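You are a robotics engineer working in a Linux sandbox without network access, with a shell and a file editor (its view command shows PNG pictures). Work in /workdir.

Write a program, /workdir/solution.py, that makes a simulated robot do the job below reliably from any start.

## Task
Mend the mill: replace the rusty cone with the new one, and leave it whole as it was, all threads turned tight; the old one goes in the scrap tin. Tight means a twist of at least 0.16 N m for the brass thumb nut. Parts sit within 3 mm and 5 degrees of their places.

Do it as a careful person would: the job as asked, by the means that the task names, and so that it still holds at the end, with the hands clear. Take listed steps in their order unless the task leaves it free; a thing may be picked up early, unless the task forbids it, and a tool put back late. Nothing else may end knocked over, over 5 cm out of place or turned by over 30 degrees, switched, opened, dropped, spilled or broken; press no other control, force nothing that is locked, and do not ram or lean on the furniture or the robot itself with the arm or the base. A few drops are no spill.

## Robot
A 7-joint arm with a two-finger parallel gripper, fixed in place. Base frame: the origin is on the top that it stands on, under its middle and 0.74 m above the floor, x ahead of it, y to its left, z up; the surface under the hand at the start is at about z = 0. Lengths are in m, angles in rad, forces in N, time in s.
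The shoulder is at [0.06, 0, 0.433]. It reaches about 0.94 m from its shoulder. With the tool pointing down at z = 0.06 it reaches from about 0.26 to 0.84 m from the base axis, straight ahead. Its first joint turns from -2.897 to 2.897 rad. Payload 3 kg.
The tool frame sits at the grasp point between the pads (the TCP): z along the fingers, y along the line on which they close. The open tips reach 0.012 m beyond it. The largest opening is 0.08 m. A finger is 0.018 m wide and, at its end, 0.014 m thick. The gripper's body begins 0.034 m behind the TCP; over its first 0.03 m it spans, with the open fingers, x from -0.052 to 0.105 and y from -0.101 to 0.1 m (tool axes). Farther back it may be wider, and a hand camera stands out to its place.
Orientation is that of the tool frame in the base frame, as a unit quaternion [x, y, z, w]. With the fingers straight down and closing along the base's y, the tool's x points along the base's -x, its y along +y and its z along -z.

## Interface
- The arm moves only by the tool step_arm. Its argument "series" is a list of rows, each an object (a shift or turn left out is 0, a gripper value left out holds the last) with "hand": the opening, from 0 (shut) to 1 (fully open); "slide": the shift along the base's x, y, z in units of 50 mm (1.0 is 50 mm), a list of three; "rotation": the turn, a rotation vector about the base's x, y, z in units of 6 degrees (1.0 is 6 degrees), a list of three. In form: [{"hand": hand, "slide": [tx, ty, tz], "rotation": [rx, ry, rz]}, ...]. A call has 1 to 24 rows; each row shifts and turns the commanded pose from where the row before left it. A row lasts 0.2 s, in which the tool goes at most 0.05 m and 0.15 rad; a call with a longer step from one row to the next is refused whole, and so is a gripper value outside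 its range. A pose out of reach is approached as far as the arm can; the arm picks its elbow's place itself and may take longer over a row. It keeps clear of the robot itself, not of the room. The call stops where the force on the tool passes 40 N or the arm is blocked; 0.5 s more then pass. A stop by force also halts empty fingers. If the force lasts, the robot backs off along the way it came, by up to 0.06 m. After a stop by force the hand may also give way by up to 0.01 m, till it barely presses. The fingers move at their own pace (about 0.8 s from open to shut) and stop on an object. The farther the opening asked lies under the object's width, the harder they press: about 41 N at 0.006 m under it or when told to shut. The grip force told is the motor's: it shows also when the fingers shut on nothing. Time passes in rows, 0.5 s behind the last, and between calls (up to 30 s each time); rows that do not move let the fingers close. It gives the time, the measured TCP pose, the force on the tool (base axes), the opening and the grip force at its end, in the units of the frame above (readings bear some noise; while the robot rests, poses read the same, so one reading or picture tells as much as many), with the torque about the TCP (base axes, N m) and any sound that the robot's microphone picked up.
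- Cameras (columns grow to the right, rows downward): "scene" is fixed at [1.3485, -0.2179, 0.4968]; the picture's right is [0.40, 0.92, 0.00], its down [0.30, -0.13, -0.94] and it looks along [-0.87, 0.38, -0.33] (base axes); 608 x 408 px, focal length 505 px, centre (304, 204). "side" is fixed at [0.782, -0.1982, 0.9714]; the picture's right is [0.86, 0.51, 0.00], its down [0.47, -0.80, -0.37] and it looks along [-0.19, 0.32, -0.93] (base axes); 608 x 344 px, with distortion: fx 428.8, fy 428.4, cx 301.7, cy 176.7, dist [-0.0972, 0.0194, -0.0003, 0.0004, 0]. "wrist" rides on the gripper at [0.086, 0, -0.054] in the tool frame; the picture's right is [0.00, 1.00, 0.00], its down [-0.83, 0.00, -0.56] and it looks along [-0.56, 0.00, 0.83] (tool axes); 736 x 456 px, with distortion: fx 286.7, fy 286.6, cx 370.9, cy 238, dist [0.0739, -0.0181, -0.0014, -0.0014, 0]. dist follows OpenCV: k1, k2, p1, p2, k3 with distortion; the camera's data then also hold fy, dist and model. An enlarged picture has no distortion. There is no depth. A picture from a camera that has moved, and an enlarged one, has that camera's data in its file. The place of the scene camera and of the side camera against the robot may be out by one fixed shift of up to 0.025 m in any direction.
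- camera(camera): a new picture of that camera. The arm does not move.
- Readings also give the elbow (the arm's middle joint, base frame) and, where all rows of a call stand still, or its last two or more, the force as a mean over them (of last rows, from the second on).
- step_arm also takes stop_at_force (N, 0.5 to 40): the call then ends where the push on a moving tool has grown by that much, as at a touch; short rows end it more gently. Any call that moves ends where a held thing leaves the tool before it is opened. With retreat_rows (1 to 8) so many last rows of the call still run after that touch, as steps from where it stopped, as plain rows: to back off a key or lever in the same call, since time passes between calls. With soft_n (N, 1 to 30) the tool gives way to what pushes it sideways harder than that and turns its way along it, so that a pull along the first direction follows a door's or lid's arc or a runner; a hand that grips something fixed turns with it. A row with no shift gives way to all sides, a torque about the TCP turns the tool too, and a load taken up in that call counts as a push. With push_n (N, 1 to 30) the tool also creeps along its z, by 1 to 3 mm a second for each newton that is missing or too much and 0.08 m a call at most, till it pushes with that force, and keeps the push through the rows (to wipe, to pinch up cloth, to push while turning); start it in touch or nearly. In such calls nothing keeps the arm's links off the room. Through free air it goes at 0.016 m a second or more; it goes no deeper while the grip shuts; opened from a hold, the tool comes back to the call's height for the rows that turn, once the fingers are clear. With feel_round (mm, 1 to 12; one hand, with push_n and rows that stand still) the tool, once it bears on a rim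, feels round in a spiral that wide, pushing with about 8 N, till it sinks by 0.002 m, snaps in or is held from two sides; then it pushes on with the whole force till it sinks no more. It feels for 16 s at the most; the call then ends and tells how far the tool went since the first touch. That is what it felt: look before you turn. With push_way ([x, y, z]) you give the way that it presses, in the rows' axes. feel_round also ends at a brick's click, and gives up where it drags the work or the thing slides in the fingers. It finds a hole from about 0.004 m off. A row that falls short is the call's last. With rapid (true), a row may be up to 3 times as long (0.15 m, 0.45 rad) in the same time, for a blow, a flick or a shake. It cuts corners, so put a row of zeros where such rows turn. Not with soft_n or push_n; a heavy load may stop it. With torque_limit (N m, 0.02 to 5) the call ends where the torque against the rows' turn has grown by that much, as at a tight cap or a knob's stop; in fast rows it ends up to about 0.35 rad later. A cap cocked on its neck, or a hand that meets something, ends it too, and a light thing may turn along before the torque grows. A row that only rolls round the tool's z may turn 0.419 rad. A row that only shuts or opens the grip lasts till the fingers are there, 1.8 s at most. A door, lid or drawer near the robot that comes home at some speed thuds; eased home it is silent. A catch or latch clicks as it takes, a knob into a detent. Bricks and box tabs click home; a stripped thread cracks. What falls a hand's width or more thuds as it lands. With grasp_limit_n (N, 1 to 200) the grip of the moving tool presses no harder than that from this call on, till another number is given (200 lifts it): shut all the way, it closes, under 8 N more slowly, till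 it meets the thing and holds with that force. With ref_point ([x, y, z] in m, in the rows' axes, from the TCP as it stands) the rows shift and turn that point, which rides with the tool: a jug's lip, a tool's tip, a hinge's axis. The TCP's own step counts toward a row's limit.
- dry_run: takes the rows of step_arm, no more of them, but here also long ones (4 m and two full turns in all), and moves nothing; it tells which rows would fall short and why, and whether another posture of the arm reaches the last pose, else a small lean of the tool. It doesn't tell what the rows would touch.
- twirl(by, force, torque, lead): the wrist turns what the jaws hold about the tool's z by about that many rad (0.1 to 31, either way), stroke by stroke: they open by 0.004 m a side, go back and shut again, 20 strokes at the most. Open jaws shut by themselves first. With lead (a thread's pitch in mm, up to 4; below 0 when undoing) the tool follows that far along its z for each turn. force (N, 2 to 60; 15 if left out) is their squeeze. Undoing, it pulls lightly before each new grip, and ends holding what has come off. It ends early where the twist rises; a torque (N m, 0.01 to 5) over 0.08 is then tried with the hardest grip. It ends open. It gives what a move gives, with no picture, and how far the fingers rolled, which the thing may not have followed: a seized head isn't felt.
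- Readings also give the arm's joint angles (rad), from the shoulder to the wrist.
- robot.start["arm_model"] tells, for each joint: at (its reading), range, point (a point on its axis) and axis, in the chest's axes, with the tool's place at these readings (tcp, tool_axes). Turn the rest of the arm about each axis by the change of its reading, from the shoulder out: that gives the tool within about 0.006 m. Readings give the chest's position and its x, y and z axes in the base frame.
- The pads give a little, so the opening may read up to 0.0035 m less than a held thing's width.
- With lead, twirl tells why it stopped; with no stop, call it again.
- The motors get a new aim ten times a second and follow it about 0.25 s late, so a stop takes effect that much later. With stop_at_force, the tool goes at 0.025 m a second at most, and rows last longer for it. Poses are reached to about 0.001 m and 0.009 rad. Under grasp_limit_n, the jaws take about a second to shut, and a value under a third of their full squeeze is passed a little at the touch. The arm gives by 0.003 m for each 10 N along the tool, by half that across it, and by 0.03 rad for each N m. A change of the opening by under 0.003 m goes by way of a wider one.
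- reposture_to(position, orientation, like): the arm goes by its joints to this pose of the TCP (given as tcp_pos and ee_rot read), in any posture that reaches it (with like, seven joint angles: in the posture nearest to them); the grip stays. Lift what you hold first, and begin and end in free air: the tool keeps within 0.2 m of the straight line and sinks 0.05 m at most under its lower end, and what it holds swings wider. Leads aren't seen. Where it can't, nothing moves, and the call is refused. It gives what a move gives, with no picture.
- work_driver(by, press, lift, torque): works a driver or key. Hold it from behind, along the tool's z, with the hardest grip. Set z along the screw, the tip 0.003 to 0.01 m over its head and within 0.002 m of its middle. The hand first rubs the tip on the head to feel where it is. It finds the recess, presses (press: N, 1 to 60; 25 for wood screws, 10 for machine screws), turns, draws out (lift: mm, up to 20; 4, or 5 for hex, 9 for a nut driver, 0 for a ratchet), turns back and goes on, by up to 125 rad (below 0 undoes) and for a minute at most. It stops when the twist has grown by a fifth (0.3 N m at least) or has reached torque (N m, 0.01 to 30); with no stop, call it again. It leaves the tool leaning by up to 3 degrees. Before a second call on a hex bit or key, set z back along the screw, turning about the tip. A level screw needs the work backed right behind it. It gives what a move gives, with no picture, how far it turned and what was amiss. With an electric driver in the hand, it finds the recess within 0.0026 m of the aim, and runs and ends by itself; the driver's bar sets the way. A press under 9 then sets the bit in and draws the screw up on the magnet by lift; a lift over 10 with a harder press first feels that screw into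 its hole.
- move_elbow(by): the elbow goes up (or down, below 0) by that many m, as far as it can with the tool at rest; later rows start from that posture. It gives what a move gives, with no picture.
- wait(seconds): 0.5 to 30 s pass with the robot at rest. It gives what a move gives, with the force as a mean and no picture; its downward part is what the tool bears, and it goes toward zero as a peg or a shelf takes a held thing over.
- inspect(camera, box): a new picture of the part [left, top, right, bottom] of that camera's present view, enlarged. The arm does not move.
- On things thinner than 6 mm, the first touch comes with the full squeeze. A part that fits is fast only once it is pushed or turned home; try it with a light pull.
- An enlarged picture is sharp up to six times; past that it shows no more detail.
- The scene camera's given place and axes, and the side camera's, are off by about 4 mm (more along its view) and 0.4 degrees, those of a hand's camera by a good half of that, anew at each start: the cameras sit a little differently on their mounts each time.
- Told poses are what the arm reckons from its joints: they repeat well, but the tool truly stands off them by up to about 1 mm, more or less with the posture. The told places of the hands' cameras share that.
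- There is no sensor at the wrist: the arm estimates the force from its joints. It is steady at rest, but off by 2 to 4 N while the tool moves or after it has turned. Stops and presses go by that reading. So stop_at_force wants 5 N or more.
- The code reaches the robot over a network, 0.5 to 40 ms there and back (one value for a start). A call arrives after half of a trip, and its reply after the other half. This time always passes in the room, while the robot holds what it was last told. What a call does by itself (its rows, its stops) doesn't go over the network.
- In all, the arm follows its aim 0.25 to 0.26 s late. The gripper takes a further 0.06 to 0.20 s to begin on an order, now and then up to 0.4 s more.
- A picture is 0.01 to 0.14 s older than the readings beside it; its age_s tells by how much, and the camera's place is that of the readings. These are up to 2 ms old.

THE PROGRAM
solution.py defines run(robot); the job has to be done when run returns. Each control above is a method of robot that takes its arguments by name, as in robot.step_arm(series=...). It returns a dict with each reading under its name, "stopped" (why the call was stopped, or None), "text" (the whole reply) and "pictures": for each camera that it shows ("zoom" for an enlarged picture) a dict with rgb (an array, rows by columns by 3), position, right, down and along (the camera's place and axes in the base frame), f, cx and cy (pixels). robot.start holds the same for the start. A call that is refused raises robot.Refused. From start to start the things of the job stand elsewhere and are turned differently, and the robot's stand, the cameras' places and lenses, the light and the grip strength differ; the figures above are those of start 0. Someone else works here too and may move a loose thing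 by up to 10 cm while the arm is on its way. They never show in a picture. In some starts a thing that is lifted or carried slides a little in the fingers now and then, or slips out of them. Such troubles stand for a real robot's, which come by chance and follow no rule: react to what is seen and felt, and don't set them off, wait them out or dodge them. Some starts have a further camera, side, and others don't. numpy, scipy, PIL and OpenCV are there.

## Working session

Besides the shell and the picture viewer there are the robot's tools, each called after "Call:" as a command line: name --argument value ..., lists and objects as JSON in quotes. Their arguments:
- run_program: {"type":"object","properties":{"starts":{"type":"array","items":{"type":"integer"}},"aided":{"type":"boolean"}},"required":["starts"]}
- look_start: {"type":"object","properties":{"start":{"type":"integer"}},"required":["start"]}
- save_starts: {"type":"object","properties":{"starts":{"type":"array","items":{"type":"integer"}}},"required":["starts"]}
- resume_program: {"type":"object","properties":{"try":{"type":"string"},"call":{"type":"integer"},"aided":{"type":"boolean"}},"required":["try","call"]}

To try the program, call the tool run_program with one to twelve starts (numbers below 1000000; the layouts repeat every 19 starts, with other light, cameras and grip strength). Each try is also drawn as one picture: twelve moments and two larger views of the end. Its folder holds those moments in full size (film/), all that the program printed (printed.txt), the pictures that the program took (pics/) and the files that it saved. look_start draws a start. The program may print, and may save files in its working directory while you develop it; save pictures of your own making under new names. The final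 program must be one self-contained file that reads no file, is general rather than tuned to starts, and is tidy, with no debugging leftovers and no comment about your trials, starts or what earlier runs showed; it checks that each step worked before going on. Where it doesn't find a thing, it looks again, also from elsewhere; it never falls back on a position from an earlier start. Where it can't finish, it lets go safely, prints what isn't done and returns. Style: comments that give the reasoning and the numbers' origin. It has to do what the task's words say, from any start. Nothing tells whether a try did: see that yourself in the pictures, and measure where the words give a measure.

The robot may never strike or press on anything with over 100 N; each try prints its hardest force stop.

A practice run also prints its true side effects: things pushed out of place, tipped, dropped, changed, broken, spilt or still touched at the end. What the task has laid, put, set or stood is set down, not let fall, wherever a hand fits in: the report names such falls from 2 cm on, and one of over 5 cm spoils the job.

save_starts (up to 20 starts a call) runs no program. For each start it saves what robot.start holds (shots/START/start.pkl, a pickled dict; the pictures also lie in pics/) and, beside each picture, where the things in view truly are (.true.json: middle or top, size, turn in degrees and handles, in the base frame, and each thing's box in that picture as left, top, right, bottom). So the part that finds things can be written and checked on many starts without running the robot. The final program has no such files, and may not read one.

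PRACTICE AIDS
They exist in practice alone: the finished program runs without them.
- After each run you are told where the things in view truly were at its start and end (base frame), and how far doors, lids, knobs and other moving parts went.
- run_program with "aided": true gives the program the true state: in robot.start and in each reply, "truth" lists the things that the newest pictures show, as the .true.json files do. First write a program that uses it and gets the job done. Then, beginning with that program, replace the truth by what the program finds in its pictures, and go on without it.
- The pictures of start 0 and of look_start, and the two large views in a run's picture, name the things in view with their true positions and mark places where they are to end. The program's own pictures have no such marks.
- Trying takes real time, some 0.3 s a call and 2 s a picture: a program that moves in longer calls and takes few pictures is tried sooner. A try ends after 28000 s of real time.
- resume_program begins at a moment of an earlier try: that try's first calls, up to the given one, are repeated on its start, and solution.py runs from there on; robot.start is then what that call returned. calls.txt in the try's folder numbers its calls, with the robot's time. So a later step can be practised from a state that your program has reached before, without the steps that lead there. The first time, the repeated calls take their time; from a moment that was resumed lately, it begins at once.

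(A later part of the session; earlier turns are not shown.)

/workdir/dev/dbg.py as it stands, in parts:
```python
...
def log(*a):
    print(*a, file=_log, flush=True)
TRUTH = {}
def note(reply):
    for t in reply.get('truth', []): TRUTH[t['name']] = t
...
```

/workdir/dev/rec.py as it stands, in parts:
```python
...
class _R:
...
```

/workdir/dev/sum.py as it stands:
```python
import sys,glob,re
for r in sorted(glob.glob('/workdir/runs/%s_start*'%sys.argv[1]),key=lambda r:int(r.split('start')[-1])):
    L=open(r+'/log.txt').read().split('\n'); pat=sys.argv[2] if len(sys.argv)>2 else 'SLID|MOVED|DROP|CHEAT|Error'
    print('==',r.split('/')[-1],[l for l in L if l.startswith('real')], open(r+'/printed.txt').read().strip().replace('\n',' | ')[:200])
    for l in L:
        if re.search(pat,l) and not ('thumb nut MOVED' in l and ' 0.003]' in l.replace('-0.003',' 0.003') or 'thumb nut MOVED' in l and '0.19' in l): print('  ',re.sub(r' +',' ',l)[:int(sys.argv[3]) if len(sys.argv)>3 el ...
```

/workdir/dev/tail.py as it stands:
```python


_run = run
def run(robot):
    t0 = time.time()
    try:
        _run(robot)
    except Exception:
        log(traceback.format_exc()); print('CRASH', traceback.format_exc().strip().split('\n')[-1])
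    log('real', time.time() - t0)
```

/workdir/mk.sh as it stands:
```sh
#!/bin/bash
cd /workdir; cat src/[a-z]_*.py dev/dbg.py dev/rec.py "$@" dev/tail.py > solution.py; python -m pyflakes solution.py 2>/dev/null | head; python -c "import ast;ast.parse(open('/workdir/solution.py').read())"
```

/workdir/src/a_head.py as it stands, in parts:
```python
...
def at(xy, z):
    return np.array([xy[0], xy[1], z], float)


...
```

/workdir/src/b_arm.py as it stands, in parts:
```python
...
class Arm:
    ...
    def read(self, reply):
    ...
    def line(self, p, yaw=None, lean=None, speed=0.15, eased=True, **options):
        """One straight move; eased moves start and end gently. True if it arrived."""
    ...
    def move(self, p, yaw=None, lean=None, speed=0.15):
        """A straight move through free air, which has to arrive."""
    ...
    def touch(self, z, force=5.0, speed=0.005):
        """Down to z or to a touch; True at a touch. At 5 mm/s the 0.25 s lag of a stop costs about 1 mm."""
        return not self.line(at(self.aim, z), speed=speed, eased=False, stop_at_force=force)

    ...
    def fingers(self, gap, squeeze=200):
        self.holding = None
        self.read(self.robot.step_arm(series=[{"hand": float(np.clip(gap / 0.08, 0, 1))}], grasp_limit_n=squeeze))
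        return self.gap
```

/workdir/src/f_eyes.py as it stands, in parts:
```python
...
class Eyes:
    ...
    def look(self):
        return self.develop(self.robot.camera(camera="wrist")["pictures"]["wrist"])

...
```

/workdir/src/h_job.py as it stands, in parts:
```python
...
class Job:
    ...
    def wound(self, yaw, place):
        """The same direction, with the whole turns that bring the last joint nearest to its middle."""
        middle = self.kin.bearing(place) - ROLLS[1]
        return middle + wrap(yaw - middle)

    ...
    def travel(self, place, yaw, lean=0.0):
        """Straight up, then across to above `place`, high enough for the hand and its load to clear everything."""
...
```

```bash
cd /workdir && python dev/sum.py 027 'HELD' 75 | awk '/^==/{printf "\n%s: ",$2;next}{match($0,/\[[^]]*\]/); split(substr($0,RSTART+1,RLENGTH-2),a," "); printf "%s=%.1f ",$3,a[3]*1000}'; cat > dev/e17.py <<'E'
def run(robot):
    note(robot.start); j=Job(_R(robot)); a=j.arm; note(robot.camera(camera='scene')); C=at(TRUTH['new cone']['centre'],0); M=at(TRUTH['brass hopper']['centre'],0)
    away=(C-M)/np.linalg.norm(C-M); yaw=j.wound(np.arctan2(-away[1],-away[0]),C); out=[]
    def rel():
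        t=[t for t in a.reply['truth'] if t['name']=='new cone'][0]; return a.p[2]-t['centre'][2]+0.045
    for rnd in range(6):
        j.eyes.look(); t=TRUTH['new cone']; C=at(t['centre'],0)
        if t['tilt']>10: break
        j.travel(C,yaw) if rnd==0 else a.move(at(C,0.13)); j.eyes.look(); a.fingers(0.035); a.move(at(C,0.062),speed=0.06); a.fingers(0); a.holding=j.new; t0=a.reply['clock']; last=rel(); ev=[]
        def step(tag,p):
            nonlocal last
            a.line(p,speed=0.06); z=rel()
            if abs(z-last)>0.0013: ev.append('%s t%.0f %+.1f'%(tag,a.reply['clock']-t0,1e3*(z-last))); last=z
        try:
            step('lift1',at(C,0.075)); step('lift2',at(C,0.1)); step('lift3',at(C,0.15))
            for k in range(5): a.read(robot.wait(seconds=2)); step('still',a.aim)
            for k in range(12): step('carry',at(C+away*0.05*((k+1)%2),0.15))
            a.move(at(C,last+0.01)); a.touch(last-0.005); a.fingers(0.035); a.move(at(C,0.13))
        except Dropped: ev.append('DROP t%.0f z %.3f'%(a.reply['clock']-t0,a.p[2])); a.fingers(0.035); a.move(at(a.aim,0.15))
        log('ROUND',rnd,'T%.0f'%t0,'dur %.0f'%(a.reply['clock']-t0),ev)
E
./mk.sh dev/e17.py
```

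```text
027_start2: thumb=6.1 crank=-5.3 lid=17.9 hopper=18.3 cone=43.0 cone=42.9 hopper=18.6 lid=13.7 crank=-5.5 thumb=6.1 
027_start20: thumb=6.3 crank=-5.4 lid=13.3 hopper=17.5 cone=43.4 cone=43.5 hopper=19.4 lid=12.8 crank=-5.3 thumb=5.9 
027_start22: thumb=7.2 crank=-3.9 lid=14.5 hopper=17.5 cone=42.4 cone=43.4 
027_start23: thumb=8.9 crank=-4.8 lid=13.0 hopper=18.4 cone=42.7 cone=43.2 hopper=19.4 lid=19.9 
027_start24: thumb=5.6 crank=-4.8 lid=13.0 hopper=18.6 cone=47.4 
027_start25: thumb=5.8 crank=-4.8 lid=13.7 hopper=17.6 cone=43.1 cone=42.3 hopper=18.6 lid=13.2 crank=-5.3 thumb=6.2 
027_start26: thumb=5.4 crank=-4.9 lid=13.0 
027_start27: thumb=6.6 crank=-5.1 lid=13.9 hopper=18.3 cone=42.7 cone=43.1 hopper=18.8 lid=14.1 crank=-5.4 thumb=5.8 
027_start28: thumb=6.6 crank=-4.4 lid=13.3 hopper=18.3 cone=42.1 cone=137.0 cone=44.6 hopper=18.2 lid=13.4 crank=-5.3 thumb=5.7 
027_start29: thumb=6.7 crank=-4.6 lid=13.1 hopper=17.3 cone=43.7 cone=43.5 hopper=19.3 lid=13.0 crank=-5.4 thumb=5.5 
027_start30: thumb=7.3 crank=-4.6 
027_start31: thumb=6.8 crank=-4.4 
```

Call:
run_program --starts '[2,23,28,21]' --aided true

```text
start 2: the program ran to its end; ended at 309 s after 215 calls; force stops 0; side effects: none; picture: runs/028_start2/film.png
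truly, at the start (base frame, m): new cone middle [0.648, 0.04, 0.045], turned 80.0 degrees; brass hopper middle [0.5, 0.12, 0.117], turned 0.0 degrees; hopper lid middle [0.5, 0.12, 0.146], turned 0.0 degrees; mill crank middle [0.535, 0.12, 0.176], turned 0.0 degrees; brass thumb nut middle [0.5, 0.12, 0.182], turned 0.0 degrees; scrap top [0.711, 0.179, 0.004], turned 83.0 degrees; poppy mill leaflet middle [0.496, 0.46, 0.133], turned -1.0 degrees
truly, at the end (base frame, m): new cone middle [0.648, 0.04, 0.045], turned 82.0 degrees; brass hopper middle [0.5, 0.12, 0.117], turned 0.0 degrees; hopper lid middle [0.5, 0.12, 0.146], turned 0.0 degrees; mill crank middle [0.535, 0.12, 0.176], turned 0.0 degrees; brass thumb nut middle [0.5, 0.12, 0.182], turned 0.0 degrees; scrap top [0.711, 0.179, 0.004], turned 83.0 degrees; scrap tin middle [0.711, 0.179, 0.015], turned 83.0 degrees; poppy mill leaflet middle [0.496, 0.46, 0.133], turned -1.0 degrees

start 23: the program ran to its end; ended at 283 s after 200 calls; force stops 0; side effects: none; picture: runs/028_start23/film.png
truly, at the start (base frame, m): new cone middle [0.759, 0.1, 0.045], turned -29.0 degrees; brass hopper middle [0.55, 0.12, 0.117], turned 0.0 degrees; hopper lid middle [0.55, 0.12, 0.146], turned 0.0 degrees; mill crank middle [0.585, 0.12, 0.176], turned 0.0 degrees; brass thumb nut middle [0.55, 0.12, 0.182], turned 0.0 degrees; scrap top [0.804, -0.015, 0.004], turned -9.0 degrees
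truly, at the end (base frame, m): new cone middle [0.774, 0.098, 0.045], turned -5.0 degrees; brass hopper middle [0.55, 0.12, 0.117], turned 0.0 degrees; hopper lid middle [0.55, 0.12, 0.146], turned 0.0 degrees; mill crank middle [0.585, 0.12, 0.176], turned 0.0 degrees; brass thumb nut middle [0.55, 0.12, 0.182], turned 0.0 degrees; scrap top [0.804, -0.015, 0.004], turned -9.0 degrees; scrap tin middle [0.804, -0.015, 0.015], turned -9.0 degrees; poppy mill leaflet middle [0.525, 0.379, 0.133], turned -13.0 degrees

start 28: the program ran to its end; ended at 309 s after 213 calls; force stops 0; side effects: none; picture: runs/028_start28/film.png
truly, at the start (base frame, m): new cone middle [0.689, 0.082, 0.045], turned 46.0 degrees; brass hopper middle [0.55, 0.12, 0.117], turned 0.0 degrees; hopper lid middle [0.55, 0.12, 0.146], turned 0.0 degrees; mill crank middle [0.585, 0.12, 0.176], turned 0.0 degrees; brass thumb nut middle [0.55, 0.12, 0.182], turned 0.0 degrees; scrap top [0.835, 0.056, 0.004], turned -71.0 degrees; poppy mill leaflet middle [0.55, 0.369, 0.133], turned -14.0 degrees
truly, at the end (base frame, m): new cone middle [0.691, 0.083, 0.045], turned 45.0 degrees; brass hopper middle [0.55, 0.12, 0.117], turned 0.0 degrees; hopper lid middle [0.55, 0.12, 0.146], turned 0.0 degrees; mill crank middle [0.585, 0.12, 0.176], turned 0.0 degrees; brass thumb nut middle [0.55, 0.12, 0.182], turned 0.0 degrees; scrap top [0.835, 0.056, 0.004], turned -71.0 degrees; scrap tin middle [0.835, 0.056, 0.015], turned -71.0 degrees; poppy mill leaflet middle [0.55, 0.369, 0.133], turned -14.0 degrees

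start 21: the program ran to its end; ended at 302 s after 215 calls; force stops 0; side effects: none; picture: runs/028_start21/film.png
truly, at the start (base frame, m): new cone middle [0.648, 0.04, 0.045], turned 80.0 degrees; brass hopper middle [0.5, 0.12, 0.117], turned 0.0 degrees; hopper lid middle [0.5, 0.12, 0.146], turned 0.0 degrees; mill crank middle [0.535, 0.12, 0.176], turned 0.0 degrees; brass thumb nut middle [0.5, 0.12, 0.182], turned 0.0 degrees; scrap top [0.711, 0.179, 0.004], turned 83.0 degrees
truly, at the end (base frame, m): new cone middle [0.65, 0.041, 0.045], turned 82.0 degrees; brass hopper middle [0.5, 0.12, 0.117], turned 0.0 degrees; hopper lid middle [0.5, 0.12, 0.146], turned 0.0 degrees; mill crank middle [0.535, 0.12, 0.176], turned 0.0 degrees; brass thumb nut middle [0.5, 0.12, 0.182], turned 0.0 degrees; scrap top [0.711, 0.179, 0.004], turned 83.0 degrees; scrap tin middle [0.711, 0.179, 0.015], turned 83.0 degrees; poppy mill leaflet middle [0.496, 0.46, 0.133], turned -1.0 degrees
```

```bash
cd /workdir && python dev/sum.py 028 'ROUND|Error' 250
```

```text
== 028_start2 ['real 206.45706796646118'] 
   ROUND 0 T17 dur 45 []
   ROUND 1 T66 dur 45 []
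   ROUND 2 T116 dur 45 []
   ROUND 3 T165 dur 45 []
   ROUND 4 T214 dur 45 []
   ROUND 5 T264 dur 45 []
== 028_start21 ['real 205.33411860466003'] 
   ROUND 0 T17 dur 44 []
   ROUND 1 T65 dur 44 []
   ROUND 2 T114 dur 44 []
   ROUND 3 T162 dur 44 []
   ROUND 4 T210 dur 44 []
   ROUND 5 T258 dur 44 []
== 028_start23 ['real 209.75959753990173'] 
   ROUND 0 T15 dur 44 []
   ROUND 1 T64 dur 24 ['DROP t22 z 0.150']
   ROUND 2 T92 dur 44 []
   ROUND 3 T141 dur 45 []
   ROUND 4 T190 dur 44 []
   ROUND 5 T238 dur 45 ['lift2 t2 +36.6', 'carry t21 +1.5']
== 028_start28 ['real 262.8044240474701'] 
   ROUND 0 T15 dur 45 []
   ROUND 1 T64 dur 46 []
   ROUND 2 T115 dur 45 []
   ROUND 3 T164 dur 45 ['lift1 t1 +14.1']
   ROUND 4 T214 dur 45 []
   ROUND 5 T264 dur 45 []
```

```bash
cd /workdir && cat mk.sh && wc -l src/*.py dev/*.py && cat src/a_head.py src/b_arm.py
```

```text
#!/bin/bash
cd /workdir; cat src/[a-z]_*.py dev/dbg.py dev/rec.py "$@" dev/tail.py > solution.py; python -m pyflakes solution.py 2>/dev/null | head; python -c "import ast;ast.parse(open('/workdir/solution.py').read())"
   45 src/a_head.py
  179 src/b_arm.py
   65 src/c_picture.py
  147 src/d_fit.py
   99 src/e_parts.py
  113 src/f_eyes.py
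   84 src/g_table.py
  436 src/h_job.py
   67 dev/base.py
   38 dev/dbg.py
   21 dev/e1.py
   42 dev/e10.py
   12 dev/e11.py
    8 dev/e12.py
   10 dev/e13.py
   43 dev/e14.py
   11 dev/e15.py
   13 dev/e16.py
   20 dev/e17.py
   29 dev/e2.py
   23 dev/e3.py
   35 dev/e4.py
   26 dev/e5.py
   17 dev/e6.py
   24 dev/e7.py
   40 dev/e8.py
    7 dev/e9.py
   23 dev/geo.py
   31 dev/off.py
    1 dev/p.py
   64 dev/rec.py
    6 dev/sum.py
   10 dev/tail.py
 1789 total
import cv2
import numpy as np
from scipy import ndimage
from scipy.optimize import least_squares
from scipy.spatial.transform import Rotation

UP = np.array([0.0, 0.0, 1.0])
deg = np.radians


class Trouble(Exception):
    """A step could not be done; the text says which."""


class Dropped(Trouble):
    """The held part has left the fingers."""


def say(*words):
    print(*words, flush=True)


def wrap(angle, period=2 * np.pi):
    return (angle + period / 2) % period - period / 2


def heading(angle):
    return np.array([np.cos(angle), np.sin(angle), 0.0])


def at(xy, z):
    return np.array([xy[0], xy[1], z], float)


def turn(vector):
    return cv2.Rodrigues(np.asarray(vector, float))[0]


def turn_of(matrix):
    return Rotation.from_matrix(matrix).as_rotvec()


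def hand_axes(yaw, lean=0.0):
    """Tool axes: fingers down, the camera looking along `yaw`; a lean above 0 raises the camera's side."""
    return turn([0, 0, yaw]) @ turn([0, lean, 0]) @ np.diag([-1.0, 1.0, -1.0])


# ---------------------------------------------------------------------------------------------
# The arm
# ---------------------------------------------------------------------------------------------

class Kinematics:
    """The arm's own model, used to judge reach and to keep the elbow up."""

    def __init__(self, start):
        model = start["arm_model"]
        origin, axes = np.array(start["chest position"]), np.array(start["chest axes"]).T
        self.zero = np.array(model["at"])
        self.low, self.high = np.array(model["range"]).T
        self.points = origin + np.array(model["point"]) @ axes.T
        self.axes = np.array(model["axis"]) @ axes.T
        self.axes /= np.linalg.norm(self.axes, axis=1)[:, None]
        self.tcp = origin + axes @ model["tcp"]
        self.tool = axes @ np.array(model["tool_axes"]).T
        self.shoulder = self.points[0]

    def bearing(self, p):
        return np.arctan2(p[1] - self.shoulder[1], p[0] - self.shoulder[0])

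    def forward(self, q):
        """TCP, tool axes, and each joint's point and axis at the joint angles q."""
        R, t, points, axes = np.eye(3), np.zeros(3), [], []
        for point, axis, angle in zip(self.points, self.axes, q - self.zero):
            points.append(R @ point + t)
            axes.append(R @ axis)
            step = turn(axis * angle)
            t = t + R @ (point - step @ point)
            R = R @ step
        return R @ self.tcp + t, R @ self.tool, np.array(points), np.array(axes)

    def posture(self, p, yaw, lean=0.0):
        """Elbow-up joint angles for a pose, or None. `yaw` counts whole turns: the last joint follows it."""
        goal, bearing = hand_axes(yaw, lean), self.bearing(p)
        roll = bearing - yaw
        q = np.array([bearing, 0.3, 0.0, 2.1, -lean * np.sin(roll), 0.7 + 0.7 * lean * np.cos(roll), roll])
        stiff = np.array([1.0, 1.0, 0.15, 1.0, 0.7, 1.0, 1.0])      # the third joint swings the elbow out
        for _ in range(40):
            tcp, axes, points, joints = self.forward(q)
            error = np.r_[p - tcp, 0.3 * cv2.Rodrigues(goal @ axes.T)[0].ravel()]
            if np.abs(error).max() < 3e-4:
                return q if self.margin(q) > 0.1 else None
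            J = np.vstack([np.cross(joints, tcp - points).T, 0.3 * joints.T]) * stiff
            step = stiff * (J.T @ np.linalg.solve(J @ J.T + 2e-4 * np.eye(6), error))
            q = q + step * min(1.0, 0.4 / np.abs(step).max())
        return None

    def margin(self, q):
        """Least distance of a joint from its stop; an almost straight elbow (0.5 rad) counts as one."""
        return min((q - self.low).min(), (self.high - q).min(), q[3] - 0.5)


class Arm:
    """Moves to absolute poses. The robot takes shifts of its commanded pose, so that is tracked here."""

    def __init__(self, robot):
        self.robot, self.kin = robot, Kinematics(robot.start)
        self.holding = None
        self.read(robot.start)
        self.sync()

    def read(self, reply):
        self.reply = reply
        self.p = np.array(reply["tcp_pos"])
        self.R = Rotation.from_quat(reply["ee_rot"]).as_matrix()
        self.q = np.array(reply["joint angles"])
        self.gap = reply["finger_gap"]
        self.force = np.array(reply.get("mean force", reply["ft_force"]))
        return reply

    def sync(self):
        """Take the measured pose for the commanded one, as the robot does after a stop."""
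        self.aim, self.aim_R = self.p.copy(), self.R
        guess = self.q[0] + self.q[2] * np.cos(self.q[1]) - self.q[6]
        self.yaw = guess + wrap(np.arctan2(-self.R[0, 1], self.R[1, 1]) - guess)
        self.lean = np.arctan2(self.R[2, 0], -self.R[2, 2])

    def send(self, poses, **options):
        """Run through the poses (place, axes), a row each. True if the last one was reached."""
        rows = []
        for p, R in poses:
            rows.append({"slide": ((p - self.aim) / 0.05).tolist(),
                         "rotation": (turn_of(R @ self.aim_R.T) / deg(6)).tolist()})
            self.aim, self.aim_R = p, R
        stopped = False
        for first in range(0, len(rows), 24):
            reply = self.read(self.robot.step_arm(series=rows[first:first + 24], **options))
            stopped = bool(reply["stopped"]) or "out of reach" in reply["text"]
            if stopped:
                break
        off = np.linalg.norm(self.p - self.aim) > 0.004 or np.linalg.norm(turn_of(self.R @ self.aim_R.T)) > 0.04
        if stopped or off:
            self.sync()
        self.check_hold()
        return not (stopped or off)

    def check_hold(self):
        # The thinnest thing held is the hopper's rim, which reads 4 mm.
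        if self.holding and (self.gap < 0.002 or "left the tool" in (self.reply["stopped"] or "")):
            name, self.holding = self.holding, None
            raise Dropped(name)

    def line(self, p, yaw=None, lean=None, speed=0.15, eased=True, **options):
        """One straight move; eased moves start and end gently. True if it arrived."""
        p = np.array(p, float)
        start, end = np.r_[self.aim, self.yaw, self.lean], np.r_[p, self.yaw, self.lean]
        end[3:] = [old if new is None else new for old, new in zip(end[3:], (yaw, lean))]
        way = end - start
        # A row lasts 0.2 s and may turn 0.15 rad; an eased move peaks at pi / 2 of its mean pace.
        rows = max(np.linalg.norm(way[:3]) / min(0.2 * speed, 0.03), np.linalg.norm(way[3:]) / 0.085, 1)
        share = np.linspace(0, 1, int(np.ceil(rows)) + 1)[1:]
        if eased:
            share = (1 - np.cos(np.pi * share)) / 2
        steps = start + share[:, None] * way
        self.yaw, self.lean = end[3:]
        return self.send([(s[:3], hand_axes(s[3], s[4])) for s in steps], **options)

    def move(self, p, yaw=None, lean=None, speed=0.15):
        """A straight move through free air, which has to arrive."""
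        yaw, lean = self.yaw if yaw is None else yaw, self.lean if lean is None else lean
        for _ in range(3):
            if self.line(p, yaw, lean, speed):
                return
            if "force" in (self.reply["stopped"] or ""):
                raise Trouble("the hand met something on its way")
            if self.p[2] > 0.24:
                self.raise_elbow(0.0)
        raise Trouble("the arm cannot reach %s" % np.round(p, 3))

    def raise_elbow(self, slack=0.5):
        """The elbow wanders as the hand turns and travels; bring it back up, the hand staying in place."""
        q = self.kin.posture(self.aim, self.yaw, self.lean)
        if q is None or np.abs(q - self.q).max() <= slack:
            return
        yaw, lean, aim = self.yaw, self.lean, self.aim
        try:
            self.read(self.robot.reposture_to(position=aim.tolist(), like=q.tolist(),
                                              orientation=Rotation.from_matrix(hand_axes(yaw, lean)).as_quat().tolist()))
        except self.robot.Refused:
            return
        self.sync()
        self.check_hold()
        self.line(aim, yaw, lean)

    def settle(self, p, tolerance=0.0005):
        """Friction leaves the TCP up to 1 mm off its aim; nudge it till it is near enough."""
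        p = np.array(p, float)
        for _ in range(4):
            error = p - self.p
            if np.linalg.norm(error[:2]) < tolerance and abs(error[2]) < 0.0008:
                break
            self.aim = p - 0.6 * error
            self.send([(p, self.aim_R)])

    def touch(self, z, force=5.0, speed=0.005):
        """Down to z or to a touch; True at a touch. At 5 mm/s the 0.25 s lag of a stop costs about 1 mm."""
        return not self.line(at(self.aim, z), speed=speed, eased=False, stop_at_force=force)

    def feel_round(self, push):
        """Press straight down with `push` N and let the robot feel for the hole within 4 mm."""
        self.read(self.robot.step_arm(series=[{}] * 3, push_n=push, push_way=[0, 0, -1], feel_round=4))
        self.sync()
        self.check_hold()

    def roll(self, angle, rise=0.0, pace=0.4, **options):
        """Turn the upright hand about its own axis, in rows of `pace` rad."""
        share = np.linspace(0, 1, int(np.ceil(abs(angle) / pace)) + 1)[1:]
        poses = [(self.aim + UP * rise * s, turn(UP * angle * s) @ self.aim_R) for s in share]
        self.yaw += angle
        return self.send(poses, **options)

    def fingers(self, gap, squeeze=200):
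        self.holding = None
        self.read(self.robot.step_arm(series=[{"hand": float(np.clip(gap / 0.08, 0, 1))}], grasp_limit_n=squeeze))
        return self.gap
```

```bash
cd /workdir && cat src/h_job.py
```

```text
# ---------------------------------------------------------------------------------------------
# The job
# ---------------------------------------------------------------------------------------------

ROLLS = np.array([1.3, -0.8, -2.9])     # ends and middle of the last joint's range, kept 0.7 rad off its stops
STROKE = ROLLS[0] - ROLLS[2]
FOUND = 0.45                            # share of a part's edges that must show for it to count as seen


class Job:
    def __init__(self, robot):
        self.robot, self.arm = robot, Arm(robot)
        self.eyes, self.kin = Eyes(robot, self.arm), self.arm.kin
        self.parts = make_parts()
        self.nut, self.crank, self.lid, self.hopper, self.rusty, self.new, self.tin = self.parts
        self.mill, self.mill_yaw, self.table, self.hold = None, 0.0, None, None

    # ----- Getting about -----

    def wound(self, yaw, place):
        """The same direction, with the whole turns that bring the last joint nearest to its middle."""
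        middle = self.kin.bearing(place) - ROLLS[1]
        return middle + wrap(yaw - middle)

    def ease(self, tcp, yaw, lean):
        """The joints' least margin at this pose and at travelling height above it; 0 if it is out of reach."""
        postures = (self.kin.posture(at(tcp, z), yaw, lean) for z in (tcp[2], TALL))
        return min(0.0 if q is None else self.kin.margin(q) for q in postures)

    def travel(self, place, yaw, lean=0.0):
        """Straight up, then across to above `place`, high enough for the hand and its load to clear everything."""
        arm, hangs = self.arm, self.hold.grip[2] if self.arm.holding else 0.0
        height = max(TALL, SPINDLE_TOP + 0.02 + hangs)
        if self.table and self.table.lookup(self.table.air, np.linspace(arm.aim, place, 20)).min() < 0:
            height = TALL + 0.01 + hangs
        if arm.aim[2] < height - 0.002:
            arm.move(at(arm.aim, height), speed=0.08)
        arm.move(at(place, height), yaw, lean)
        arm.raise_elbow()

    def all_round(self, place, take):
        """Three pictures from that place, which between them see all sides."""
        arm, pictures = self.arm, []
        arm.move(place, lean=0.0)
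        yaws = self.kin.bearing(place) - ROLLS
        for yaw in sorted(yaws, reverse=bool(arm.yaw > yaws[1])):
            arm.roll(yaw - arm.yaw, pace=0.25)
            pictures.append(take())
        if place[2] > TALL:
            arm.raise_elbow()
        return pictures

    def in_mill(self, part):
        return part.foot is not None and np.linalg.norm(part.foot - self.mill - UP * part.seat) < 0.012

    def solids(self, but, mill=True):
        """The upright cylinders that the hand has to miss; without the mill's own if the hand works on it."""
        parts = [part for part in self.parts if part is not but and part.foot is not None and (mill or not self.in_mill(part))]
        return [(*self.mill[:2], *size) for size in MILL if mill] + [solid for part in parts for solid in part.cylinders()]

    # ----- Finding things -----

    def find_mill(self):
        """Its blue lid marks it. Look round from where the hand is, then from over other parts of the table."""
        arm = self.arm
        for place in [arm.aim] + [self.kin.shoulder * [1, 1, 0] + 0.5 * heading(way) + UP * 0.42 for way in (0, 0.7, -0.7)]:
            pictures = self.all_round(place, self.eyes.look)
            found = sightings(pictures, LID_EDGES[::3], place, 0.55, step=0.004, z=self.lid.seat, cap=30)
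            for foot, _ in peaks(*found, least=0.4, count=2):
                self.mill, self.views = at(foot, 0), []
                arm.move(at(foot, arm.aim[2]), self.wound(arm.yaw, foot))
                if self.calibrate(0.29):
                    self.mill_yaw = best_yaw(self.views, CRANK_ARM, self.mill + UP * self.crank.seat)
                    return
                arm.move(at(foot, 0.42))
        raise Trouble("the mill was not found")

    def calibrate(self, height):
        """Look at the mill from all sides at this height; this fixes its axis and the camera's error."""
        outline = ring(self.mill + UP * self.lid.seat, 0.046), ring(self.mill + UP * 0.19, 0.015)
        self.views += self.all_round(at(self.mill, height), lambda: self.eyes.zoom(np.vstack(outline), 0.012))
        axis = self.eyes.calibrate(self.views, self.mill + UP * self.nut.seat, self.mill + UP * self.lid.seat)
        if axis is not None:
            self.mill = at(axis, 0)
            for part in self.parts[:5]:
                part.foot, part.yaw = self.mill + UP * part.seat, self.mill_yaw
        return axis is not None

    def overview(self, place):
        """Three wide pictures from high above that place, with the mill and what is on it blanked."""
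        pictures = self.all_round(at(place, 0.42), self.eyes.look)
        for picture in pictures:
            for radius, top in MILL:
                picture.blank(np.vstack([ring(self.mill, radius), ring(self.mill + UP * top, radius)]))
            for part in filter(self.in_mill, self.parts):
                picture.blank(part.outline(part.foot, part.yaw))
        return pictures

    def candidates(self, part, pictures, centre, reach):
        """Likely poses of a part that stands on the table, best first."""
        if part is self.tin:
            places, scores, yaws = sightings(pictures, TIN_EDGES, centre, reach, np.arange(0, np.pi, deg(10)), 0.006, cap=20)
        elif part.turns == 4:
            places, scores, yaws = sightings(pictures, CONE_BORE[::2], centre, reach, cap=120)
        else:
            yaws = np.arange(0, 2 * np.pi, deg(10)) if part.turns else (0.0,)
            places, scores, yaws = sightings(pictures, part.edges[::3], centre, reach, yaws, 0.003, cap=30)
        return peaks(places, scores * self.table.lookup(self.table.top, places), yaws, least=0.4)

    def survey(self):
        """Map the table and find the tin and the new cone on it."""
        for part in self.parts[:5]:
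            part.yaw = self.mill_yaw
        pictures = self.overview(self.mill)
        self.table = Table(self.mill, pictures)
        for part in (self.tin, self.new):
            found = self.candidates(part, pictures, self.mill, 0.48)
            if not found:
                raise Trouble("the %s was not found" % part.name)
            part.foot, part.yaw = found[0]
        self.table.update([self.tin, self.new])

    def search(self, part):
        """Find a part that isn't where it was."""
        say("looking for the", part.name)
        self.travel(part.foot, self.wound(self.arm.yaw, part.foot))
        pictures = self.overview(self.arm.aim)
        found = self.candidates(part, pictures, part.foot, 0.3)
        if not found:
            raise Trouble("the %s was not found" % part.name)
        part.foot, part.yaw = found[0]

    # ----- Picking up and setting down -----

    def way_to_grip(self, part, lean):
        """The hand's yaw for taking a part where it is: the usual one if there is room, else the roomiest."""
        if part.turns == 1:
            options = [(part.yaw + turned, turned / 2) for turned in (0, np.pi)]
        elif part.turns == 4:
            # Closing pads square a standing cone up, so they may meet its flats a little askew.
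            options = [(part.yaw + k * np.pi / 2 + askew, 5 * abs(askew)) for k in range(4) for askew in (0, -0.35, 0.35)]
            options = [option for option in options if not (self.in_mill(part) and option[1])]
        else:
            options = [(part.yaw - part.twist + turned, turned and 3) for turned in np.arange(24) * deg(15)]
        return self.roomiest(Hold(part, lean), part.foot, options, self.solids(part, not self.in_mill(part)))

    def roomiest(self, hold, foot, options, solids):
        """Of these (yaw, cost) for the hand with the part at `foot`, the best for room and for the joints."""
        ranked = []
        for yaw, cost in options:
            yaw = self.wound(yaw, foot)
            tcp = hold.tcp(foot, yaw)
            room = self.table.clearance(tcp, yaw, hold.lean, hold.part.opening, solids)
            ease = self.ease(tcp, yaw, hold.lean)
            if ease:
                ranked.append((min(room, 0.025) + 0.04 * min(ease, 0.6) - 0.002 * cost, yaw))
        if not ranked:
            raise Trouble("the %s is out of reach" % hold.part.name)
        log('   best yaw', hold.part.name, np.round(max(ranked), 3))
        return max(ranked)[1]

    def pick(self, part, lean=None):
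        """Take the part from where it is. False if it isn't there."""
        arm, lean = self.arm, part.lean if lean is None else lean
        yaw, mounted = self.way_to_grip(part, lean), self.in_mill(part)
        hold = Hold(part, lean)
        self.travel(hold.tcp(part.foot, yaw), yaw, lean)
        arm.fingers(part.opening)
        # Loose things get moved, so look on the way down: from 0.1 m, then with the tips just clear of it.
        for above, span in () if mounted else ((0.1, 0.012), (0.03, 0.004)):
            arm.move(hold.tcp(part.foot, yaw) + UP * above, yaw, speed=0.1)
            foot, turned, share = self.eyes.check(part, part.foot, part.yaw, span)
            if share < FOUND:
                return False
            part.foot, part.yaw = foot, turned
            if part.turns and above > 0.05:
                yaw = self.way_to_grip(part, lean)
                if abs(yaw - arm.yaw) > 0.2:
                    self.travel(hold.tcp(part.foot, yaw), yaw, lean)
        tcp = hold.tcp(part.foot, yaw)
        arm.move(tcp + UP * 0.03, yaw, speed=0.1)
        if arm.touch(tcp[2], force=8, speed=0.015):
            return False
        arm.settle(tcp)
        if abs(arm.fingers(0) - part.width) > 0.003:
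            arm.fingers(part.opening)
            return False
        hold.twist = part.twist = 0.0 if part.turns == 4 else wrap(part.yaw - yaw)
        self.hold, arm.holding, part.last, part.foot = hold, part, part.foot, None
        self.eyes.slide(hold)
        return True

    def measure_hold(self):
        slide, share = self.eyes.slide(self.hold)

    def let_go(self):
        """Open the fingers round a part that stands, and note where it does."""
        arm, part = self.arm, self.hold.part
        part.foot, part.yaw = self.hold.pose(arm)[0], arm.yaw + self.hold.twist
        arm.fingers(part.opening)

    def set_down(self, foot, yaw):
        """Stand the held part at that place, with the hand at that yaw."""
        arm, hold = self.arm, self.hold
        self.travel(hold.tcp(foot, yaw), yaw, hold.lean)
        self.measure_hold()
        tcp = hold.tcp(foot, yaw)
        arm.move(tcp + UP * 0.02, yaw, hold.lean, speed=0.1)
        if not arm.touch(tcp[2] - 0.008) or arm.p[2] > tcp[2] + 0.008:
            raise Trouble("the %s did not come to stand" % hold.part.name)
        self.let_go()
        hold.part.foot[2] = foot[2]

    def parking_place(self):
        """A place on bare wood and a yaw of the hand, where the held part and the hand both have room."""
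        hold, part, table = self.hold, self.hold.part, self.table
        feet = grid(self.mill, 0.36, 0.02).reshape(-1, 3)
        feet = feet[table.lookup(table.room, feet) > 0.02]
        feet = feet[table.lookup(table.air, np.linspace(feet, self.mill, 12)).min(0) > 0.04]
        # Near the mill is best, but away from the cones, which a nudge would topple.
        merit = -0.03 * np.linalg.norm(feet - self.mill, axis=1)
        for other in (self.new, self.tin):
            if not self.in_mill(other):
                merit += 0.07 * np.minimum(np.linalg.norm(feet - other.foot, axis=1), 0.22)
        solids, ranked = self.solids(part), []
        for way in np.arange(12) * deg(30):
            tcps = hold.tcp(feet, way)
            room = np.minimum(table.clearance(tcps, way, hold.lean, part.opening + 0.01, solids),
                              table.standing_room(part, feet, way + hold.twist, solids) - 0.01)
            # The joints are at ease with the wrist (0.2 m behind the TCP) 0.42 to 0.7 m from the shoulder's axis.
            wrists = tcps - 0.2 * hand_axes(way, hold.lean)[:, 2] - self.kin.shoulder
            strain = np.maximum(np.abs(np.linalg.norm(wrists[:, :2], axis=1) - 0.56) - 0.14, 0)
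            scores = np.minimum(room, 0.035) + merit - 0.2 * strain
            ranked += [(scores[i], i, way) for i in np.flatnonzero((room > 0.008) & (strain < 0.08))]
        for _, i, way in sorted(ranked, reverse=True):
            yaw = self.wound(way, feet[i])
            if abs(self.kin.bearing(feet[i]) - yaw - ROLLS[1]) < STROKE / 2 and self.ease(hold.tcp(feet[i], yaw), yaw, hold.lean) > 0.2:
                return feet[i], yaw
        raise Trouble("there is no room for the %s" % part.name)

    def park(self):
        self.set_down(*self.parking_place())
        return True

    def tin_place(self, hold):
        """A place on the tin's floor, as near its middle as the arm's reach allows, and the hand's yaw."""
        tin, ranked = self.tin, []
        inward = -heading(self.kin.bearing(tin.foot))
        for shift in (0.0, 0.024):      # the floor's shorter half is 0.052 m, the cone's radius 0.018 m
            foot = at(tin.foot + shift * inward, 0.004)
            for yaw in self.kin.bearing(foot) - np.linspace(ROLLS[0], ROLLS[2], 15):
                tcp = hold.tcp(foot, yaw)
                room = self.table.clearance(tcp, yaw, hold.lean, hold.part.opening, self.solids(hold.part))
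                ease = self.ease(tcp, yaw, hold.lean)
                if ease and room > 0.005:
                    ranked.append((min(room, 0.03) + 0.04 * min(ease, 0.7) - 0.2 * shift, tuple(foot), yaw))
        return (np.array(max(ranked)[1]), max(ranked)[2]) if ranked else None

    def scrap(self):
        """Stand the rusty cone in the tin."""
        for _ in range(3):
            foot, yaw = self.tin_place(self.hold)
            self.travel(self.hold.tcp(foot, yaw), yaw, self.hold.lean)
            found, turned, share = self.eyes.check(self.tin, self.tin.foot, self.tin.yaw, 0.015)
            if share >= FOUND:
                self.tin.foot, self.tin.yaw = found, turned
                self.set_down(*self.tin_place(self.hold))
                return True
            self.search(self.tin)
        raise Trouble("the tin was not found")

    # ----- Work on the mill -----

    def over_spindle(self):
        """Bring the held part just over the spindle's tip, turned as it was; gives the TCP's place when it is seated."""
        arm, hold, part = self.arm, self.hold, self.hold.part
        if part is self.nut:
            yaw = self.kin.bearing(self.mill) - ROLLS[2]
        else:
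            turns = np.arange(part.turns or 24) * 2 * np.pi / (part.turns or 24)
            options = [(self.mill_yaw - hold.twist + turned, 8 * bool(turned and not part.turns)) for turned in turns]
            yaw = self.roomiest(hold, self.mill + UP * part.seat, options, self.solids(part, mill=False))
        self.travel(hold.tcp(self.mill, yaw), yaw, hold.lean)
        arm.move(hold.tcp(at(self.mill, SPINDLE_TOP + 0.016), yaw), speed=0.08)
        self.measure_hold()
        arm.move(hold.tcp(at(self.mill, SPINDLE_TOP + 0.004), yaw), yaw, hold.lean, speed=0.03)
        arm.settle(hold.tcp(at(self.mill, SPINDLE_TOP + 0.004), yaw))
        return hold.tcp(self.mill + UP * part.seat, yaw)

    def lower(self, height):
        """Lower the held part till it bears with the TCP at this height. Where it catches sooner, feel for the hole."""
        arm = self.arm
        for _ in range(6):
            if arm.p[2] < height + 0.005 or not arm.touch(height + 0.004, force=7, speed=0.008):
                arm.touch(height - 0.008)
            st(arm, 'lower'); log('   above seat %.4f' % (arm.p[2] - height))
            if arm.p[2] > height + 0.0015:
                arm.feel_round(10)
                st(arm, 'feel'); log('   above seat %.4f' % (arm.p[2] - height))
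            if arm.p[2] < height + 0.0015:
                return True
        return False

    def mount(self):
        """Thread the held part down the spindle to its seat. False if it would not go."""
        if not self.lower(self.over_spindle()[2]):
            return False
        self.let_go()
        return True

    def nut_height(self):
        """The height at which the shut fingers touch the nut's top."""
        arm = self.arm
        arm.move(at(self.mill, 0.215), speed=0.05)
        arm.move(at(self.mill, 0.215), self.kin.bearing(self.mill) - ROLLS[0])
        arm.fingers(0)
        arm.touch(0.195)
        height = arm.p[2]
        st(arm, 'nut top')
        arm.move(at(self.mill, 0.215), speed=0.05)
        return height

    def nut_is_free(self):
        """Try the gripped nut with a light pull: 3 mm of the arm's give are 10 N."""
        arm, height = self.arm, self.arm.p[2]
        start = arm.aim
        arm.line(at(start, height + 0.003), speed=0.01)
        st(arm, 'pull')
        if arm.p[2] > height + 0.002:
            return True
        arm.line(start, speed=0.02)
        return False

    def grip_nut(self, height, squeeze):
        self.arm.settle(at(self.mill, height), 0.001)
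        if abs(self.arm.fingers(0, squeeze) - self.nut.width) > 0.003:
            raise Trouble("the fingers did not find the nut")

    def unscrew(self):
        """Turn the nut off, stroke by stroke, and end holding it."""
        arm, nut = self.arm, self.nut
        rise, height = PITCH * STROKE / (2 * np.pi), nut.seat + nut.grip[2]
        for stroke in range(16):
            arm.fingers(0.038)
            if not stroke:
                arm.move(at(self.mill, height), speed=0.03)
            arm.roll(self.kin.bearing(self.mill) - ROLLS[0] - arm.yaw)
            self.grip_nut(height, 30 if stroke else 200)
            arm.roll(STROKE, rise)
            st(arm, 'undo'); tr(arm, 'nut')
            height = min(height + rise, SPINDLE_TOP + nut.grip[2] - 0.002)
            # The thread is some six turns long.
            if stroke >= 7 and self.nut_is_free():
                arm.fingers(0)
                self.hold, arm.holding, nut.last, nut.foot = Hold(nut, 0.0), nut, nut.foot, None
                return
        raise Trouble("the nut did not come off")

    def screw_on(self):
        """Start the held nut on the spindle and run it down."""
        arm, nut = self.arm, self.nut
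        bottom = self.over_spindle()[2]
        if not self.lower(bottom + 0.008):      # it rests on the thread's start, 8 mm over its seat
            return False
        yaw = arm.yaw
        st(arm, 'nut on'); tr(arm, 'nut')
        arm.holding = None
        rise, height = PITCH * STROKE / (2 * np.pi), arm.p[2] - 0.001
        for stroke in range(10):
            self.grip_nut(height, 25)
            free = arm.roll(-STROKE, -rise, pace=0.3, torque_limit=0.4)
            st(arm, 'in'); tr(arm, 'nut', 'crank')
            height = max(height - rise, bottom)
            arm.fingers(0.038)
            if not free:
                break
            arm.roll(yaw - arm.yaw)
        nut.foot = self.mill + UP * nut.seat
        return True

    def tighten(self):
        arm, nut = self.arm, self.nut
        arm.roll(self.kin.bearing(self.mill) - ROLLS[1] - arm.yaw)
        arm.settle(at(self.mill, nut.seat + nut.grip[2]))
        reply = arm.read(self.robot.twirl(by=3.0, force=15, torque=0.3, lead=1000 * PITCH))
        arm.sync()
        st(arm, 'twirl'); tr(arm, 'nut', 'crank'); log(reply['stopped'], reply.get('fingers rolled'))

    # ----- The steps -----

    def carry(self, part, deliver, lean=None):
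        """Take a part and deliver it, again if it was not found, slipped out or would not go in."""
        for _ in range(6):
            try:
                if not self.arm.holding and not self.pick(part, lean):
                    self.search(part)
                elif deliver():
                    return
                else:
                    self.park()
            except Dropped:
                say("the", part.name, "slipped out of the fingers")
                st(self.arm, 'DROP')
                part.foot = at(self.arm.p, 0)
                self.search(part)
        raise Trouble("the %s could not be brought to its place" % part.name)

    def mend(self):
        self.find_mill()
        self.survey()
        self.arm.fingers(0.05)
        if not self.calibrate(0.215):
            raise Trouble("the mill could not be measured")
        tight = self.nut_height()
        self.unscrew()
        for part in (self.nut, self.crank, self.lid, self.hopper):
            self.carry(part, self.park)
        lean = next(lean for lean in deg([0, -15, -30]) if self.tin_place(Hold(self.rusty, lean)))
        self.carry(self.rusty, self.scrap, lean)
        for part in (self.new, self.hopper, self.lid, self.crank):
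            self.carry(part, self.mount)
        self.carry(self.nut, self.screw_on)
        self.tighten()
        log('nut height', self.nut_height() - tight)
        self.arm.move(at(self.mill, 0.35))


def run(robot):
    job = Job(robot)
    try:
        job.mend()
        say("done")
    except Trouble as trouble:
        say("not done:", trouble)
```

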